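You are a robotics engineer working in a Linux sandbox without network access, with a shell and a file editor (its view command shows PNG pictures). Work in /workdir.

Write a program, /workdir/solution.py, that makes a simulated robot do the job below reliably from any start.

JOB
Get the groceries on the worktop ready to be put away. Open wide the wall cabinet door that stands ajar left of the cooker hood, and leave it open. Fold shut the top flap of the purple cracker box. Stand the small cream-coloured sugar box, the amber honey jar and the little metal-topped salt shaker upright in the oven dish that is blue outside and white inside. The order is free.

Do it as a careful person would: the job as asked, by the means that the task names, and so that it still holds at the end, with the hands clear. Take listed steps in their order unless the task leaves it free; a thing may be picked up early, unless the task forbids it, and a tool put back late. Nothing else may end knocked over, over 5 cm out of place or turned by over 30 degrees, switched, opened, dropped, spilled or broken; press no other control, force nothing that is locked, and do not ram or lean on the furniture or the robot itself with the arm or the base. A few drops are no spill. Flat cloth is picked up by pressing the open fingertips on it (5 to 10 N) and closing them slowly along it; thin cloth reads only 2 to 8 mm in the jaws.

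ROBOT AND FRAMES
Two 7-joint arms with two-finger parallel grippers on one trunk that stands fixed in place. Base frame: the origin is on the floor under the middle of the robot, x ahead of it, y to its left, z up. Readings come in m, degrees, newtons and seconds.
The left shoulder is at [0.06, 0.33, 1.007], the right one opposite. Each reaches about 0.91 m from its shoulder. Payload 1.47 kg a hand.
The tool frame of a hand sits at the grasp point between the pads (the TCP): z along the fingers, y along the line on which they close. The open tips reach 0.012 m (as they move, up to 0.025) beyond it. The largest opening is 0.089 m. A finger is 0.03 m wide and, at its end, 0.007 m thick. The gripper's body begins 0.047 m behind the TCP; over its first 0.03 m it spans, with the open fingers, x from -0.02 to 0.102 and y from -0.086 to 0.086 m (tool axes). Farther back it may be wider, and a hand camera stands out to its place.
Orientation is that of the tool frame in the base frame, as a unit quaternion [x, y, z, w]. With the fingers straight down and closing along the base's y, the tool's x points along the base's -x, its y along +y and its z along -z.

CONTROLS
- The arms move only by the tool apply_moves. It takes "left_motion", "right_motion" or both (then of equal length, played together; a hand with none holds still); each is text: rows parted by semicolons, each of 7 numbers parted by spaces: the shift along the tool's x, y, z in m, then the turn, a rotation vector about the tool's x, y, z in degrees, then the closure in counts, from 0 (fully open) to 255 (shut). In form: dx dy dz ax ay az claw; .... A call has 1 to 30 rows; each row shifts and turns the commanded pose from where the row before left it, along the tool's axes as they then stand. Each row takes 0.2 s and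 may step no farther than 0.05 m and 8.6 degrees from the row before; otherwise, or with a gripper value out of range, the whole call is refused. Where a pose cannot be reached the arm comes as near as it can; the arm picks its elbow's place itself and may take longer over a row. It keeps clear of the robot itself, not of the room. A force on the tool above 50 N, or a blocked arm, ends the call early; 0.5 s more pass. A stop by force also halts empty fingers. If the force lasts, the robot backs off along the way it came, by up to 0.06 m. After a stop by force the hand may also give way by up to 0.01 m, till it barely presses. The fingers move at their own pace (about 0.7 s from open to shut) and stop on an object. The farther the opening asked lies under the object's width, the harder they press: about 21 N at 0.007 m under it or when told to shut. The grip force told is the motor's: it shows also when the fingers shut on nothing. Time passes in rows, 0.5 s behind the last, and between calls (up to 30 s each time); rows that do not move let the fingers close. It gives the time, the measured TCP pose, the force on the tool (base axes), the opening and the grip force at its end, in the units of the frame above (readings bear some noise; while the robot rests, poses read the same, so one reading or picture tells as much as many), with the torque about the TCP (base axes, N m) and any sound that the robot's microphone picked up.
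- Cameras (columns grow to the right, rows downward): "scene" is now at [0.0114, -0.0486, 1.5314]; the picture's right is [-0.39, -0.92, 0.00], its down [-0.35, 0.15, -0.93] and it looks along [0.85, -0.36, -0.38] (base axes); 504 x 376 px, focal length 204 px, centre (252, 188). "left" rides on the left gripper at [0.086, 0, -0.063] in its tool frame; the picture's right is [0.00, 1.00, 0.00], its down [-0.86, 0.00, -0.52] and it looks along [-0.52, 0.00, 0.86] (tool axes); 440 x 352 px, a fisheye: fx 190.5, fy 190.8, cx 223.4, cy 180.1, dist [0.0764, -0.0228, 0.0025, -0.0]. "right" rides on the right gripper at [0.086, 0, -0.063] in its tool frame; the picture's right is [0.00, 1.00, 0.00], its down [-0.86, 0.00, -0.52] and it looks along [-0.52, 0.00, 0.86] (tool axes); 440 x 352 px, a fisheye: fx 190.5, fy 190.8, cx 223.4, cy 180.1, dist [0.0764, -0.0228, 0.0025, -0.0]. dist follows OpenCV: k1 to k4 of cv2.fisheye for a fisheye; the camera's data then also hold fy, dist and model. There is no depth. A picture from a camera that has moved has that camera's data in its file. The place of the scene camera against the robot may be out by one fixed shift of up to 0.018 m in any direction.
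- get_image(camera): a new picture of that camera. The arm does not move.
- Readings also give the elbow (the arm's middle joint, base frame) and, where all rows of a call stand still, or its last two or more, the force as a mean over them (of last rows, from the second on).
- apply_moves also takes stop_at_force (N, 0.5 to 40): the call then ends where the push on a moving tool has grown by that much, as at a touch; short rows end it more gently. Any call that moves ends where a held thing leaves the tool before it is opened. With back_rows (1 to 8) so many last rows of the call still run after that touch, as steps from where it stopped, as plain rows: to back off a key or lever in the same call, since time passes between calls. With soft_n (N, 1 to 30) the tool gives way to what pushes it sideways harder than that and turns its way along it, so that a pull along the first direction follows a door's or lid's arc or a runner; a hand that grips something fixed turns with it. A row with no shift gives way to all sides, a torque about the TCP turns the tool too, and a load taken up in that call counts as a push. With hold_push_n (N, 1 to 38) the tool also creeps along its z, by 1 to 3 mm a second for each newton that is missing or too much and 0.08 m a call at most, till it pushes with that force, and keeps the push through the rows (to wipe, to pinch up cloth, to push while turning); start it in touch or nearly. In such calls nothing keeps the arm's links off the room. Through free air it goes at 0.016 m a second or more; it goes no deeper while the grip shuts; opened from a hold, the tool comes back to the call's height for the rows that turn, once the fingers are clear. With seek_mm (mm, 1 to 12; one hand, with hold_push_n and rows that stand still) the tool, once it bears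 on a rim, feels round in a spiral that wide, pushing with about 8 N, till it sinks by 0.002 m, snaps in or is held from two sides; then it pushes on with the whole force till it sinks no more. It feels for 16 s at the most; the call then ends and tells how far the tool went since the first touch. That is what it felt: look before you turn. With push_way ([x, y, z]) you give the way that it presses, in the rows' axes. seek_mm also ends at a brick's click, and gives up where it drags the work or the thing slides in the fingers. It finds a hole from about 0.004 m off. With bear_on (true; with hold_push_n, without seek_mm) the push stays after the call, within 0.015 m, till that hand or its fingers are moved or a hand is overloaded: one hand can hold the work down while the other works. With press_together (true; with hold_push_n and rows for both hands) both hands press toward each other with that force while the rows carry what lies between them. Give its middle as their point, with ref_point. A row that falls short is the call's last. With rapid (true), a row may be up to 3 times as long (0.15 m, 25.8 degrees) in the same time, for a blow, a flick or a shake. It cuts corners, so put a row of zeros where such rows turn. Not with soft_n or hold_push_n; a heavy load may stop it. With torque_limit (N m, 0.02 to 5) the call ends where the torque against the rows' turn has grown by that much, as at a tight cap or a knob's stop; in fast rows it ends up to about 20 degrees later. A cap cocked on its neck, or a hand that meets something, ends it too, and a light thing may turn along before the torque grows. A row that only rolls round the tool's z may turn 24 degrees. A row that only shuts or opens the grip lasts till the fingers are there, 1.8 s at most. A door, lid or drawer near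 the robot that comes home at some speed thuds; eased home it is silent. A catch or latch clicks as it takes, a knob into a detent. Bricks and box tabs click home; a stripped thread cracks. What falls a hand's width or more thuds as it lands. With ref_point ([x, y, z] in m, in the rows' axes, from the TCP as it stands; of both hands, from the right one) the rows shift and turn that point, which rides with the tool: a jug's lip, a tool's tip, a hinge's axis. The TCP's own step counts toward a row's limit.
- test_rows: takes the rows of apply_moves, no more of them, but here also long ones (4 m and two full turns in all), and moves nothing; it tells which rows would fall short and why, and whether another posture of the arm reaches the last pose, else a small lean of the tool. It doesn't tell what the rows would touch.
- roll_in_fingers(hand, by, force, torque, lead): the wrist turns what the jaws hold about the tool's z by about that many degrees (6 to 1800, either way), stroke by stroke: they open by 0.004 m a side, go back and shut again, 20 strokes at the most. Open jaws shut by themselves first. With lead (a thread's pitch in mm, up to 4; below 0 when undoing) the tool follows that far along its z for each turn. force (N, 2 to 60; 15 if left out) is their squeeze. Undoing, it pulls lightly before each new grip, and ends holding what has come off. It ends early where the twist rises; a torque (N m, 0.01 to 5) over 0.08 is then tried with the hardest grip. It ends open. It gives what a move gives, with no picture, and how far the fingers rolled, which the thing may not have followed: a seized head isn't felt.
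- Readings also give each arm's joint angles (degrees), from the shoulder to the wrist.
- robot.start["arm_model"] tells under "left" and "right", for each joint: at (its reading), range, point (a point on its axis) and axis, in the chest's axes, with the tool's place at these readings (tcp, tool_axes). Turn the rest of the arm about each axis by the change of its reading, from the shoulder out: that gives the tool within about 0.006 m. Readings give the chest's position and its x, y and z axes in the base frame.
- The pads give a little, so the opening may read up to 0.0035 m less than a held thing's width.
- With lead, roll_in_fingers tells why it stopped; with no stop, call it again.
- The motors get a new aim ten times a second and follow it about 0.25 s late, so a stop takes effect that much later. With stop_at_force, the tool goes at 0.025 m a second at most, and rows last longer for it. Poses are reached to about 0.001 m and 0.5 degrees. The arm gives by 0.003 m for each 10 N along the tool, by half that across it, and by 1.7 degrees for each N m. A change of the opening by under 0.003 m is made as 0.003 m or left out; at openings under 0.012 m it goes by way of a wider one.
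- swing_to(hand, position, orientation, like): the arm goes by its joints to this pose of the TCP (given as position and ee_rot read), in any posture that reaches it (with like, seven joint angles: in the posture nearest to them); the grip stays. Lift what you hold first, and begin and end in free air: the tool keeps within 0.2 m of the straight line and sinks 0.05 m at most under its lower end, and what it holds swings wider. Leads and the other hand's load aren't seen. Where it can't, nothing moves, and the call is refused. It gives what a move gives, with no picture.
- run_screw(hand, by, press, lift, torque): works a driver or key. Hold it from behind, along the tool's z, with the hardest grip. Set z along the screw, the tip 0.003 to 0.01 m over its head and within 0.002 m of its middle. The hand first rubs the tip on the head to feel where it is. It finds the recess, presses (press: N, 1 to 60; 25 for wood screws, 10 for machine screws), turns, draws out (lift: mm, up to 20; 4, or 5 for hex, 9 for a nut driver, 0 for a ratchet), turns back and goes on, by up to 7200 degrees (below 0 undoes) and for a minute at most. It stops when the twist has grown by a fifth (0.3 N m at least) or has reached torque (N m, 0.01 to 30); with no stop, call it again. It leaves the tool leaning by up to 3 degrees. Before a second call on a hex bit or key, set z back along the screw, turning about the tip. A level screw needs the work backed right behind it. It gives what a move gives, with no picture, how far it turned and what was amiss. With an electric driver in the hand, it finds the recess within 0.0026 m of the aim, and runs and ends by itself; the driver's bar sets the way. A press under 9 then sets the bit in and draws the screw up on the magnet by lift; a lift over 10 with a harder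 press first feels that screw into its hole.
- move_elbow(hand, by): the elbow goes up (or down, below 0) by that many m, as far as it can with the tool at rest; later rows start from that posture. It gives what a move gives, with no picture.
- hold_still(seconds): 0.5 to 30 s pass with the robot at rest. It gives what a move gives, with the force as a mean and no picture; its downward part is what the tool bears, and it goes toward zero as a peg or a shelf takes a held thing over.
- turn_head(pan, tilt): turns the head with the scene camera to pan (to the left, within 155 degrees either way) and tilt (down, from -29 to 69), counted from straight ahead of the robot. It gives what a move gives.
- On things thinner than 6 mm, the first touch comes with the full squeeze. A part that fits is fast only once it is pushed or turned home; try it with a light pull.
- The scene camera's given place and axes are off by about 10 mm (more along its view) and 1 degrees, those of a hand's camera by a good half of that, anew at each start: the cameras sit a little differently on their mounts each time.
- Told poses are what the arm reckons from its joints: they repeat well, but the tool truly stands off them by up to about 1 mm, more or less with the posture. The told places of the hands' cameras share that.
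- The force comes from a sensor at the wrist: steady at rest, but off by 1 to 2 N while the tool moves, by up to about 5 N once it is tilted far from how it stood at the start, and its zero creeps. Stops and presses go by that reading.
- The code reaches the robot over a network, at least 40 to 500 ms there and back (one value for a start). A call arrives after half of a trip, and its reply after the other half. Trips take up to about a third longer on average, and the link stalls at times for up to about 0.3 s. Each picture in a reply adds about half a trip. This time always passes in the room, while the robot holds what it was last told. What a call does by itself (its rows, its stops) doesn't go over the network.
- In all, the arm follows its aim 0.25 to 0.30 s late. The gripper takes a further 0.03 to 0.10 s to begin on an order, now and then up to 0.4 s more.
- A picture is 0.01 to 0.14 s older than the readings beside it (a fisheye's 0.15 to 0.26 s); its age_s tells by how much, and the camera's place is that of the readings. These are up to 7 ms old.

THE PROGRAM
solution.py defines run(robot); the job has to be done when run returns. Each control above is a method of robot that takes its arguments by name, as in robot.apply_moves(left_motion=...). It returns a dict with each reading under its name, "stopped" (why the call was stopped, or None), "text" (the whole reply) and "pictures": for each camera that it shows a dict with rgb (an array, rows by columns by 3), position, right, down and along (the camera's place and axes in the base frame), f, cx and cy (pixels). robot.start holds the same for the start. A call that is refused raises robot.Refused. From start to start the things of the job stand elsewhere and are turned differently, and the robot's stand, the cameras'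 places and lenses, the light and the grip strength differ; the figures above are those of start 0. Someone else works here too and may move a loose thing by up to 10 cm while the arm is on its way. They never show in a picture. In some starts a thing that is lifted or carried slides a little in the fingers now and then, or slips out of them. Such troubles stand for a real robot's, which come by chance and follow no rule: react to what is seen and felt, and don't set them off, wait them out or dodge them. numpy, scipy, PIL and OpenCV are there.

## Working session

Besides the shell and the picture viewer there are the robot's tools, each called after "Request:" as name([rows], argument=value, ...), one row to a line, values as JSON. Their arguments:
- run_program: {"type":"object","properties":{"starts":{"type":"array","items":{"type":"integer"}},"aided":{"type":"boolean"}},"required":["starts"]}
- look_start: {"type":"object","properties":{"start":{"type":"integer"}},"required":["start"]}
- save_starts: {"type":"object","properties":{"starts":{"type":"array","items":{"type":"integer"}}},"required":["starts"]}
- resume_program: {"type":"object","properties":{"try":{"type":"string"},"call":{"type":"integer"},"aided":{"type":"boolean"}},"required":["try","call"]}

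Start 0 reads:
t: 0.0
left_position: [0.327, 0.3301, 1.2295]
left_ee_rot: [0.0, 1.0, 0.0, 0.0]
left_ft_force: [0.0, 0.0, 0.0]
left_moment: [0.0, 0.0, 0.0]
left_opening: 0.0887
left_grasp_force: 0.0
left_joint angles: [87.1, -51.2, -32.6, 97.0, -31.0, 125.1, -133.8]
left_elbow: [0.078, 0.5319, 1.2248]
right_position: [0.3269, -0.3299, 1.2294]
right_ee_rot: [0.0, 1.0, -0.001, 0.0]
right_ft_force: [0.0, 0.0, 0.0]
right_moment: [0.0, 0.0, 0.0]
right_opening: 0.0887
right_grasp_force: 0.1
right_joint angles: [60.3, -40.2, -28.5, 99.2, -20.1, 116.0, -151.2]
right_elbow: [0.0061, -0.4759, 1.2608]
chest position: [-0.0, -0.0001, 1.0069]
chest axes: [[1.0, 0.0, 0.0], [0.0, 1.0, 0.0], [0.0, 0.0, 1.0]]
head pan, tilt: [-23.2, 22.3]
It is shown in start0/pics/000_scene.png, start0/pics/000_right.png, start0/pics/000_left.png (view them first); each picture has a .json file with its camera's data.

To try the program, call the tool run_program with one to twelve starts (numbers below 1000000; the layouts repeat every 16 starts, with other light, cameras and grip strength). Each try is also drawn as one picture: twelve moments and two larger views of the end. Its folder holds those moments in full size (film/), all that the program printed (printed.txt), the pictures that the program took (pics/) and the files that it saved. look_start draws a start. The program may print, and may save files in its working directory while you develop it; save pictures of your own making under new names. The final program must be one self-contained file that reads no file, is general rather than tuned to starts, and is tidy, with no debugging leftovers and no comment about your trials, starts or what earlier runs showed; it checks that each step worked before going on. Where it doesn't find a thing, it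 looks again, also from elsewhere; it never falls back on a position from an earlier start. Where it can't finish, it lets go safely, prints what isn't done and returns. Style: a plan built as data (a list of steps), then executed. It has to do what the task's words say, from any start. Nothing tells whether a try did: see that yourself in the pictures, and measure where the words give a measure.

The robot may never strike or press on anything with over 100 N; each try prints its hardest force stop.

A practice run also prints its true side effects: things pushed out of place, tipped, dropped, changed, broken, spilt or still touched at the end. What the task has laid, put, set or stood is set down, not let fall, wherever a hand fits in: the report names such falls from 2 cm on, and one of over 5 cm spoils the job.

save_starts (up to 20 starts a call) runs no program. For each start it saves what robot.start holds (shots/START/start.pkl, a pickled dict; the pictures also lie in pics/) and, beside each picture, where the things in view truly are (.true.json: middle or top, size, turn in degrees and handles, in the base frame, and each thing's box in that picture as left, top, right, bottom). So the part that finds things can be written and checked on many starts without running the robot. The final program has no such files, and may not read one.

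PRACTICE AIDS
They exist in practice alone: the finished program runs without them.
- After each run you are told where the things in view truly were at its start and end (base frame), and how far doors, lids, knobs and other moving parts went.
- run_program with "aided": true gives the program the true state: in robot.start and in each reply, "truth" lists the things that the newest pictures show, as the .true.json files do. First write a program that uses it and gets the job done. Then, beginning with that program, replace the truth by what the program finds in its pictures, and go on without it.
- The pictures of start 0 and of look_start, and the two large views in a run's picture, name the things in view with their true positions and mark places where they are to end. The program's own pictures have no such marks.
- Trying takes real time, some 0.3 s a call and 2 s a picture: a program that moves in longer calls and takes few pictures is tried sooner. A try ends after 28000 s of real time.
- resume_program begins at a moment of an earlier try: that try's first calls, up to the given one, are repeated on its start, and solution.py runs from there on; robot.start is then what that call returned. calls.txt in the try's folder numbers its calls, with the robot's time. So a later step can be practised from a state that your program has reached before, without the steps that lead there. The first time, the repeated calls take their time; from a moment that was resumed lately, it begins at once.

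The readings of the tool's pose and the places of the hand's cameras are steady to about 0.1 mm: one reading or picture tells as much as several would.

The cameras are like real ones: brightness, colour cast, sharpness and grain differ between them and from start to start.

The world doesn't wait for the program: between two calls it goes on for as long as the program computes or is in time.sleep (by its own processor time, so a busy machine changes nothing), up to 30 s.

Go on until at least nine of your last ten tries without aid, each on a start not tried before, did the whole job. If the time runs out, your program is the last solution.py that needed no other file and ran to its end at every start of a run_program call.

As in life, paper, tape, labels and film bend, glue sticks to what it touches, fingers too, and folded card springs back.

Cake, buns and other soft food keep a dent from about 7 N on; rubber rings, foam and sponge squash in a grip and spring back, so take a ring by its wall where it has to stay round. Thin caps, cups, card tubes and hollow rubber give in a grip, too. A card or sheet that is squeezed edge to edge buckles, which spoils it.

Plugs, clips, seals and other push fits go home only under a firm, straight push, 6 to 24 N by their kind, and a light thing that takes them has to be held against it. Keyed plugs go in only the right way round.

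```bash
cd /workdir; ls -laR . | head -50; cat start0/pics/*.json; nproc; free -g; python3 -c "import cv2, scipy, numpy; print(cv2.__version__, scipy.__version__, numpy.__version__)"; pip list 2>/dev/null
```

```text
.:
total 16
drwxr-xr-x  4 agent agent 4096 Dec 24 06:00 .
drwxr-xr-x 22 root  root  4096 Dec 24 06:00 ..
drwxr-xr-x  2 agent agent 4096 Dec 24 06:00 pics
drwxr-xr-x  3 agent agent 4096 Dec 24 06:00 start0

./pics:
total 8
drwxr-xr-x 2 agent agent 4096 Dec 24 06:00 .
drwxr-xr-x 4 agent agent 4096 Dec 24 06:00 ..

./start0:
total 12
drwxr-xr-x 3 agent agent 4096 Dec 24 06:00 .
drwxr-xr-x 4 agent agent 4096 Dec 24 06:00 ..
drwxr-xr-x 2 agent agent 4096 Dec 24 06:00 pics

./start0/pics:
total 800
drwxr-xr-x 2 agent agent   4096 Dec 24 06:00 .
drwxr-xr-x 3 agent agent   4096 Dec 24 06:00 ..
-rw-r--r-- 1 agent agent    269 Jan  1  1970 000_left.json
-rw-r--r-- 1 agent agent 231600 Jan  1  1970 000_left.png
-rw-r--r-- 1 agent agent    271 Jan  1  1970 000_right.json
-rw-r--r-- 1 agent agent 244588 Jan  1  1970 000_right.png
-rw-r--r-- 1 agent agent    198 Jan  1  1970 000_scene.json
-rw-r--r-- 1 agent agent 315939 Jan  1  1970 000_scene.png
{"position": [0.2411, 0.3299, 1.2929], "right": [-0.0004, 1.0, -0.0006], "down": [0.8548, 0.0006, 0.519], "along": [0.519, -0.0003, -0.8548], "f": 190.5, "cx": 223.4, "cy": 180.1, "fy": 190.8, "dist": [0.0764, -0.0228, 0.0025, -0.0], "model": "fisheye", "age_s": 0.248}{"position": [0.2401, -0.3302, 1.2921], "right": [0.0001, 1.0, -0.0019], "down": [0.8551, 0.0008, 0.5184], "along": [0.5184, -0.0017, -0.8551], "f": 190.5, "cx": 223.4, "cy": 180.1, "fy": 190.8, "dist": [0.0764, -0.0228, 0.0025, -0.0], "model": "fisheye", "age_s": 0.207}{"position": [0.0114, -0.0486, 1.5314], "right": [-0.394, -0.9191, 0.0], "down": [-0.349, 0.1496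, -0.9251], "along": [0.8503, -0.3645, -0.3797], "f": 204.5, "cx": 252.0, "cy": 188.0, "age_s": 0.088}2
               total        used        free      shared  buff/cache   available
Mem:               3           0           3           0           0           3
Swap:              0           0           0
4.12.0 1.16.1 2.3.5
```

View /workdir/start0/pics/000_scene.png

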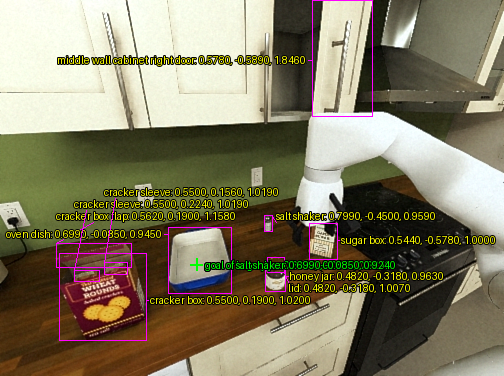

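View /workdir/start0/pics/000_left.png

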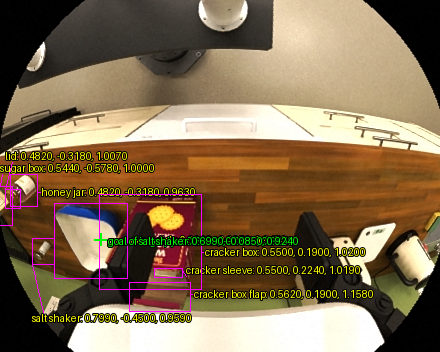

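View /workdir/start0/pics/000_right.png

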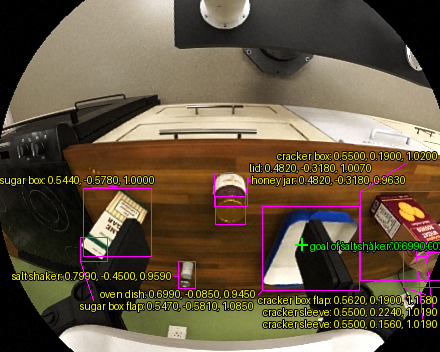

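Request:
save_starts(starts=[0,1,2,3,4,5,6,7,8,9,10,11,12,13,14,15])

```text
shots/0: start.pkl, pics/000_scene.true.json, pics/000_right.true.json, pics/000_left.true.json
shots/1: start.pkl, pics/000_scene.true.json, pics/000_right.true.json, pics/000_left.true.json
shots/2: start.pkl, pics/000_scene.true.json, pics/000_right.true.json, pics/000_left.true.json
shots/3: start.pkl, pics/000_scene.true.json, pics/000_right.true.json, pics/000_left.true.json
shots/4: start.pkl, pics/000_scene.true.json, pics/000_right.true.json, pics/000_left.true.json
shots/5: start.pkl, pics/000_scene.true.json, pics/000_right.true.json, pics/000_left.true.json
shots/6: start.pkl, pics/000_scene.true.json, pics/000_right.true.json, pics/000_left.true.json
shots/7: start.pkl, pics/000_scene.true.json, pics/000_right.true.json, pics/000_left.true.json
shots/8: start.pkl, pics/000_scene.true.json, pics/000_right.true.json, pics/000_left.true.json
shots/9: start.pkl, pics/000_scene.true.json, pics/000_right.true.json, pics/000_left.true.json
shots/10: start.pkl, pics/000_scene.true.json, pics/000_right.true.json, pics/000_left.true.json
shots/11: start.pkl, pics/000_scene.true.json, pics/000_right.true.json, pics/000_left.true.json
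shots/12: start.pkl, pics/000_scene.true.json, pics/000_right.true.json, pics/000_left.true.json
shots/13: start.pkl, pics/000_scene.true.json, pics/000_right.true.json, pics/000_left.true.json
shots/14: start.pkl, pics/000_scene.true.json, pics/000_right.true.json, pics/000_left.true.json
shots/15: start.pkl, pics/000_scene.true.json, pics/000_right.true.json, pics/000_left.true.json
```

Request:
look_start(start=1)

```text
t: 0.0
left_position: [0.3271, 0.3304, 1.23]
left_ee_rot: [-0.001, 1.0, -0.002, 0.001]
left_ft_force: [0.0, 0.0, 0.0]
left_moment: [0.0, 0.0, 0.0]
left_opening: 0.0887
left_grasp_force: 0.0
left_joint angles: [87.0, -51.3, -32.6, 96.9, -30.9, 125.0, -133.8]
left_elbow: [0.0779, 0.5321, 1.2249]
right_position: [0.3271, -0.3295, 1.2289]
right_ee_rot: [0.0, 1.0, -0.001, 0.0]
right_ft_force: [0.0, 0.0, 0.0]
right_moment: [0.0, 0.0, 0.0]
right_opening: 0.0887
right_grasp_force: 0.0
right_joint angles: [60.4, -40.1, -28.5, 99.2, -20.0, 116.0, -151.2]
right_elbow: [0.006, -0.4761, 1.2611]
chest position: [0.0002, 0.0, 1.007]
chest axes: [[1.0, 0.0, 0.0], [0.0, 1.0, 0.0], [0.0, 0.0, 1.0]]
pictures: runs/002_start1/pics/000_scene.png, runs/002_start1/pics/000_right.png, runs/002_start1/pics/000_left.png
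```

```bash
cd /workdir; ls -R shots/0; cat shots/0/pics/000_scene.true.json; echo; python3 -c "
import pickle
s=pickle.load(open('shots/0/start.pkl','rb'))
for k,v in s.items():
    if k=='pictures':
        for c,p in v.items(): print(c,{a:(b if a!='rgb' else b.shape) for a,b in p.items()})
    else: print(k,':',v)
"
```

```text
shots/0:
pics
start.pkl

shots/0/pics:
000_left.json
000_left.png
000_left.true.json
000_right.json
000_right.png
000_right.true.json
000_scene.json
000_scene.png
000_scene.true.json
{"time_s": 0.0, "things": [{"name": "middle wall cabinet right door", "centre": [0.578, -0.589, 1.846], "handles": [[0.469, -0.482, 1.59]], "moves": "turns", "axis": [0.0, 0.0, 1.0], "pivot": [0.663, -0.756, 1.467], "now": 29.0, "shut_open": [0.0, 100.0], "box": [312, 0, 372, 116]}, {"name": "cracker box flap", "centre": [0.562, 0.19, 1.158], "handles": [[0.549, 0.19, 1.183]], "moves": "turns", "axis": [0.0, 1.0, 0.0], "pivot": [0.582, 0.19, 1.127], "now": 59.9, "shut_open": [0.0, 190.0], "box": [56, 243, 131, 267]}, {"name": "sugar box", "centre": [0.544, -0.578, 1.0], "size": [0.09, 0.039, 0.171], "yaw": 44.0, "tilt": 0, "foot_top_z": [0.915, 1.086], "box": [309, 223, 337, 259]}, {"name": "oven dish", "centre": [0.699, -0.085, 0.945], "size": [0.35, 0.22, 0.06], "yaw": -6.0, "tilt": 0, "foot_top_z": [0.915, 0.975], "handles": [[0.533, -0.066, 0.971], [0.865, -0.104, 0.971]], "box": [168, 227, 231, 293]}, {"name": "honey jar", "centre": [0.482, -0.318, 0.963], "size": [0.07, 0.07, 0.096], "yaw": -100.0, "tilt": 0, "foot_top_z": [0.915, 1.011], "box": [265, 266, 285, 291]}, {"name": "salt shaker", "centre": [0.799, -0.45, 0.959], "size": [0.042, 0.042, 0.088], "yaw": 148.0, "tilt": 0, "foot_top_z": [0.915, 1.003], "box": [264, 215, 272, 231]}, {"name": "lid", "centre":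 [0.482, -0.318, 1.007], "size": [0.06, 0.059, 0.014], "yaw": -100.0, "tilt": 0, "foot_top_z": [1.0, 1.014], "box": [267, 257, 284, 272]}, {"name": "cracker sleeve", "centre": [0.55, 0.224, 1.019], "size": [0.053, 0.053, 0.201], "yaw": -90.0, "tilt": 0, "foot_top_z": [0.919, 1.12], "box": [74, 270, 99, 281]}, {"name": "cracker box", "centre": [0.55, 0.19, 1.02], "size": [0.15, 0.064, 0.211], "yaw": -90.0, "tilt": 0, "foot_top_z": [0.915, 1.126], "box": [59, 253, 146, 340]}, {"name": "cracker sleeve", "centre": [0.55, 0.156, 1.019], "size": [0.053, 0.053, 0.201], "yaw": -70.0, "tilt": 0, "foot_top_z": [0.919, 1.12], "box": [104, 262, 127, 274]}, {"name": "sugar box flap", "centre": [0.547, -0.581, 1.085], "handles": [[0.558, -0.592, 1.087]], "moves": "turns", "axis": [-0.72, -0.7, 0.0], "pivot": [0.53, -0.564, 1.087], "now": -0.0, "shut_open": [0.0, 190.0]}]}
stopped : None
text : t: 0.0
left_position: [0.327, 0.3301, 1.2295]
left_ee_rot: [0.0, 1.0, 0.0, 0.0]
left_ft_force: [0.0, 0.0, 0.0]
left_moment: [0.0, 0.0, 0.0]
left_opening: 0.0887
left_grasp_force: 0.0
left_joint angles: [87.1, -51.2, -32.6, 97.0, -31.0, 125.1, -133.8]
left_elbow: [0.078, 0.5319, 1.2248]
right_position: [0.3269, -0.3299, 1.2294]
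right_ee_rot: [0.0, 1.0, -0.001, 0.0]
right_ft_force: [0.0, 0.0, 0.0]
right_moment: [0.0, 0.0, 0.0]
right_opening: 0.0887
right_grasp_force: 0.1
right_joint angles: [60.3, -40.2, -28.5, 99.2, -20.1, 116.0, -151.2]
right_elbow: [0.0061, -0.4759, 1.2608]
chest position: [-0.0, -0.0001, 1.0069]
chest axes: [[1.0, 0.0, 0.0], [0.0, 1.0, 0.0], [0.0, 0.0, 1.0]]
head pan, tilt: [-23.2, 22.3]
t : 0.0
left_position : [0.327, 0.3301, 1.2295]
left_ee_rot : [0.0, 1.0, 0.0, 0.0]
left_ft_force : [0.0, 0.0, 0.0]
left_moment : [0.0, 0.0, 0.0]
left_opening : 0.0887
left_grasp_force : 0.0
left_joint angles : [87.1, -51.2, -32.6, 97.0, -31.0, 125.1, -133.8]
left_elbow : [0.078, 0.5319, 1.2248]
right_position : [0.3269, -0.3299, 1.2294]
right_ee_rot : [0.0, 1.0, -0.001, 0.0]
right_ft_force : [0.0, 0.0, 0.0]
right_moment : [0.0, 0.0, 0.0]
right_opening : 0.0887
right_grasp_force : 0.1
right_joint angles : [60.3, -40.2, -28.5, 99.2, -20.1, 116.0, -151.2]
right_elbow : [0.0061, -0.4759, 1.2608]
chest position : [-0.0, -0.0001, 1.0069]
chest axes : [[1.0, 0.0, 0.0], [0.0, 1.0, 0.0], [0.0, 0.0, 1.0]]
head pan, tilt : [-23.2, 22.3]
scene {'position': array([ 0.0114, -0.0486,  1.5314]), 'right': array([-0.394 , -0.9191,  0.    ]), 'down': array([-0.349 ,  0.1496, -0.9251]), 'along': array([ 0.8503, -0.3645, -0.3797]), 'f': 204.5, 'cx': 252.0, 'cy': 188.0, 'age_s': 0.088, 'rgb': (376, 504, 3)}
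right {'position': array([ 0.2401, -0.3302,  1.2921]), 'right': array([ 1.0e-04,  1.0e+00, -1.9e-03]), 'down': array([8.551e-01, 8.000e-04, 5.184e-01]), 'along': array([ 0.5184, -0.0017, -0.8551]), 'f': 190.5, 'cx': 223.4, 'cy': 180.1, 'fy': 190.8, 'dist': array([ 0.0764, -0.0228,  0.0025, -0.    ]), 'model': 'fisheye', 'age_s': 0.207, 'rgb': (352, 440, 3)}
left {'position': array([0.2411, 0.3299, 1.2929]), 'right': array([-4.e-04,  1.e+00, -6.e-04]), 'down': array([8.548e-01, 6.000e-04, 5.190e-01]), 'along': array([ 5.190e-01, -3.000e-04, -8.548e-01]), 'f': 190.5, 'cx': 223.4, 'cy': 180.1, 'fy': 190.8, 'dist': array([ 0.0764, -0.0228,  0.0025, -0.    ]), 'model': 'fisheye', 'age_s': 0.248, 'rgb': (352, 440, 3)}
arm_model : {'left': {'at': [87.08, -51.23, -32.65, 97.01, -30.96, 125.08, -133.79], 'range': [[-175.0, 175.0], [-116.0, 118.0], [-175.0, 175.0], [-3.0, 181.0], [-175.0, 175.0], [-95.0, 178.0], [-175.0, 175.0]], 'point': [[0.06, 0.33, 0.0], [0.06, 0.33, 0.0], [0.0484, 0.5581, 0.1835], [0.078, 0.5319, 0.218], [0.2743, 0.3849, 0.4693], [0.2743, 0.3849, 0.4693], [0.327, 0.33, 0.3723]], 'axis': [[0.0, 0.0, -1.0], [0.9987, 0.051, 0.0], [0.0398, -0.7786, -0.6263], [0.8237, 0.3804, -0.4206], [-0.5663, 0.5905, -0.5751], [0.7216, 0.6923, 0.0003], [-0.0005, 0.0002, 1.0]], 'slides': [False, False, False, False, False, False, False], 'tcp': [0.327, 0.33, 0.2225], 'tool_axes': [[-1.0, -0.0005, -0.0005], [-0.0005, 1.0, -0.0002], [0.0005, -0.0002, -1.0]]}, 'right': {'at': [60.35, -40.16, -28.45, 99.15, -20.05, 116.03, -151.23], 'range': [[-175.0, 175.0], [-116.0, 118.0], [-175.0, 175.0], [-3.0, 181.0], [-175.0, 175.0], [-95.0, 178.0], [-175.0, 175.0]], 'point': [[0.06, -0.33, 0.0], [0.06, -0.33, 0.0], [-0.0335, -0.4942, 0.2239], [0.0057, -0.4759, 0.2537], [0.2603, -0.3662, 0.4693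], [0.2603, -0.3662, 0.4693], [0.3269, -0.3298, 0.3722]], 'axis': [[0.0, 0.0, 1.0], [-0.869, 0.4948, 0.0], [-0.3191, -0.5605, 0.7642], [-0.5839, 0.7514, 0.3073], [0.7877, 0.4329, 0.4382], [-0.4813, 0.8766, -0.001], [0.0, -0.0011, -1.0]], 'slides': [False, False, False, False, False, False, False], 'tcp': [0.3269, -0.3299, 0.2224], 'tool_axes': [[-1.0, 0.0, 0.0], [0.0, 1.0, -0.0011], [0.0, -0.0011, -1.0]]}}
```

```bash
cd /workdir; mkdir -p dev; cat > dev/mont.py <<'E'
import sys
from PIL import Image, ImageDraw
def mont(paths,out,cols=2,scale=1.0,labels=None):
    ims=[Image.open(p).convert('RGB') if isinstance(p,str) else p for p in paths]
    w=int(max(i.width for i in ims)*scale);h=int(max(i.height for i in ims)*scale)
    rows=(len(ims)+cols-1)//cols
    M=Image.new('RGB',(w*cols,h*rows))
    for k,i in enumerate(ims):
        j=i.resize((int(i.width*scale),int(i.height*scale)),Image.LANCZOS)
        if labels: ImageDraw.Draw(j).text((3,3),str(labels[k]),fill=(255,0,0))
        M.paste(j,((k%cols)*w,(k//cols)*h))
    M.save(out)
if __name__=='__main__':
    mont(sys.argv[4:],sys.argv[1],int(sys.argv[2]),float(sys.argv[3]),[p[-28:] for p in sys.argv[4:]])
E
python3 dev/mont.py dev/m1.png 3 1.2 shots/{0,1,2,3,4,5,6,7}/pics/000_scene.png; python3 dev/mont.py dev/m2.png 3 1.2 shots/{8,9,10,11,12,13,14,15}/pics/000_scene.png
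```

```text
(no output)
```

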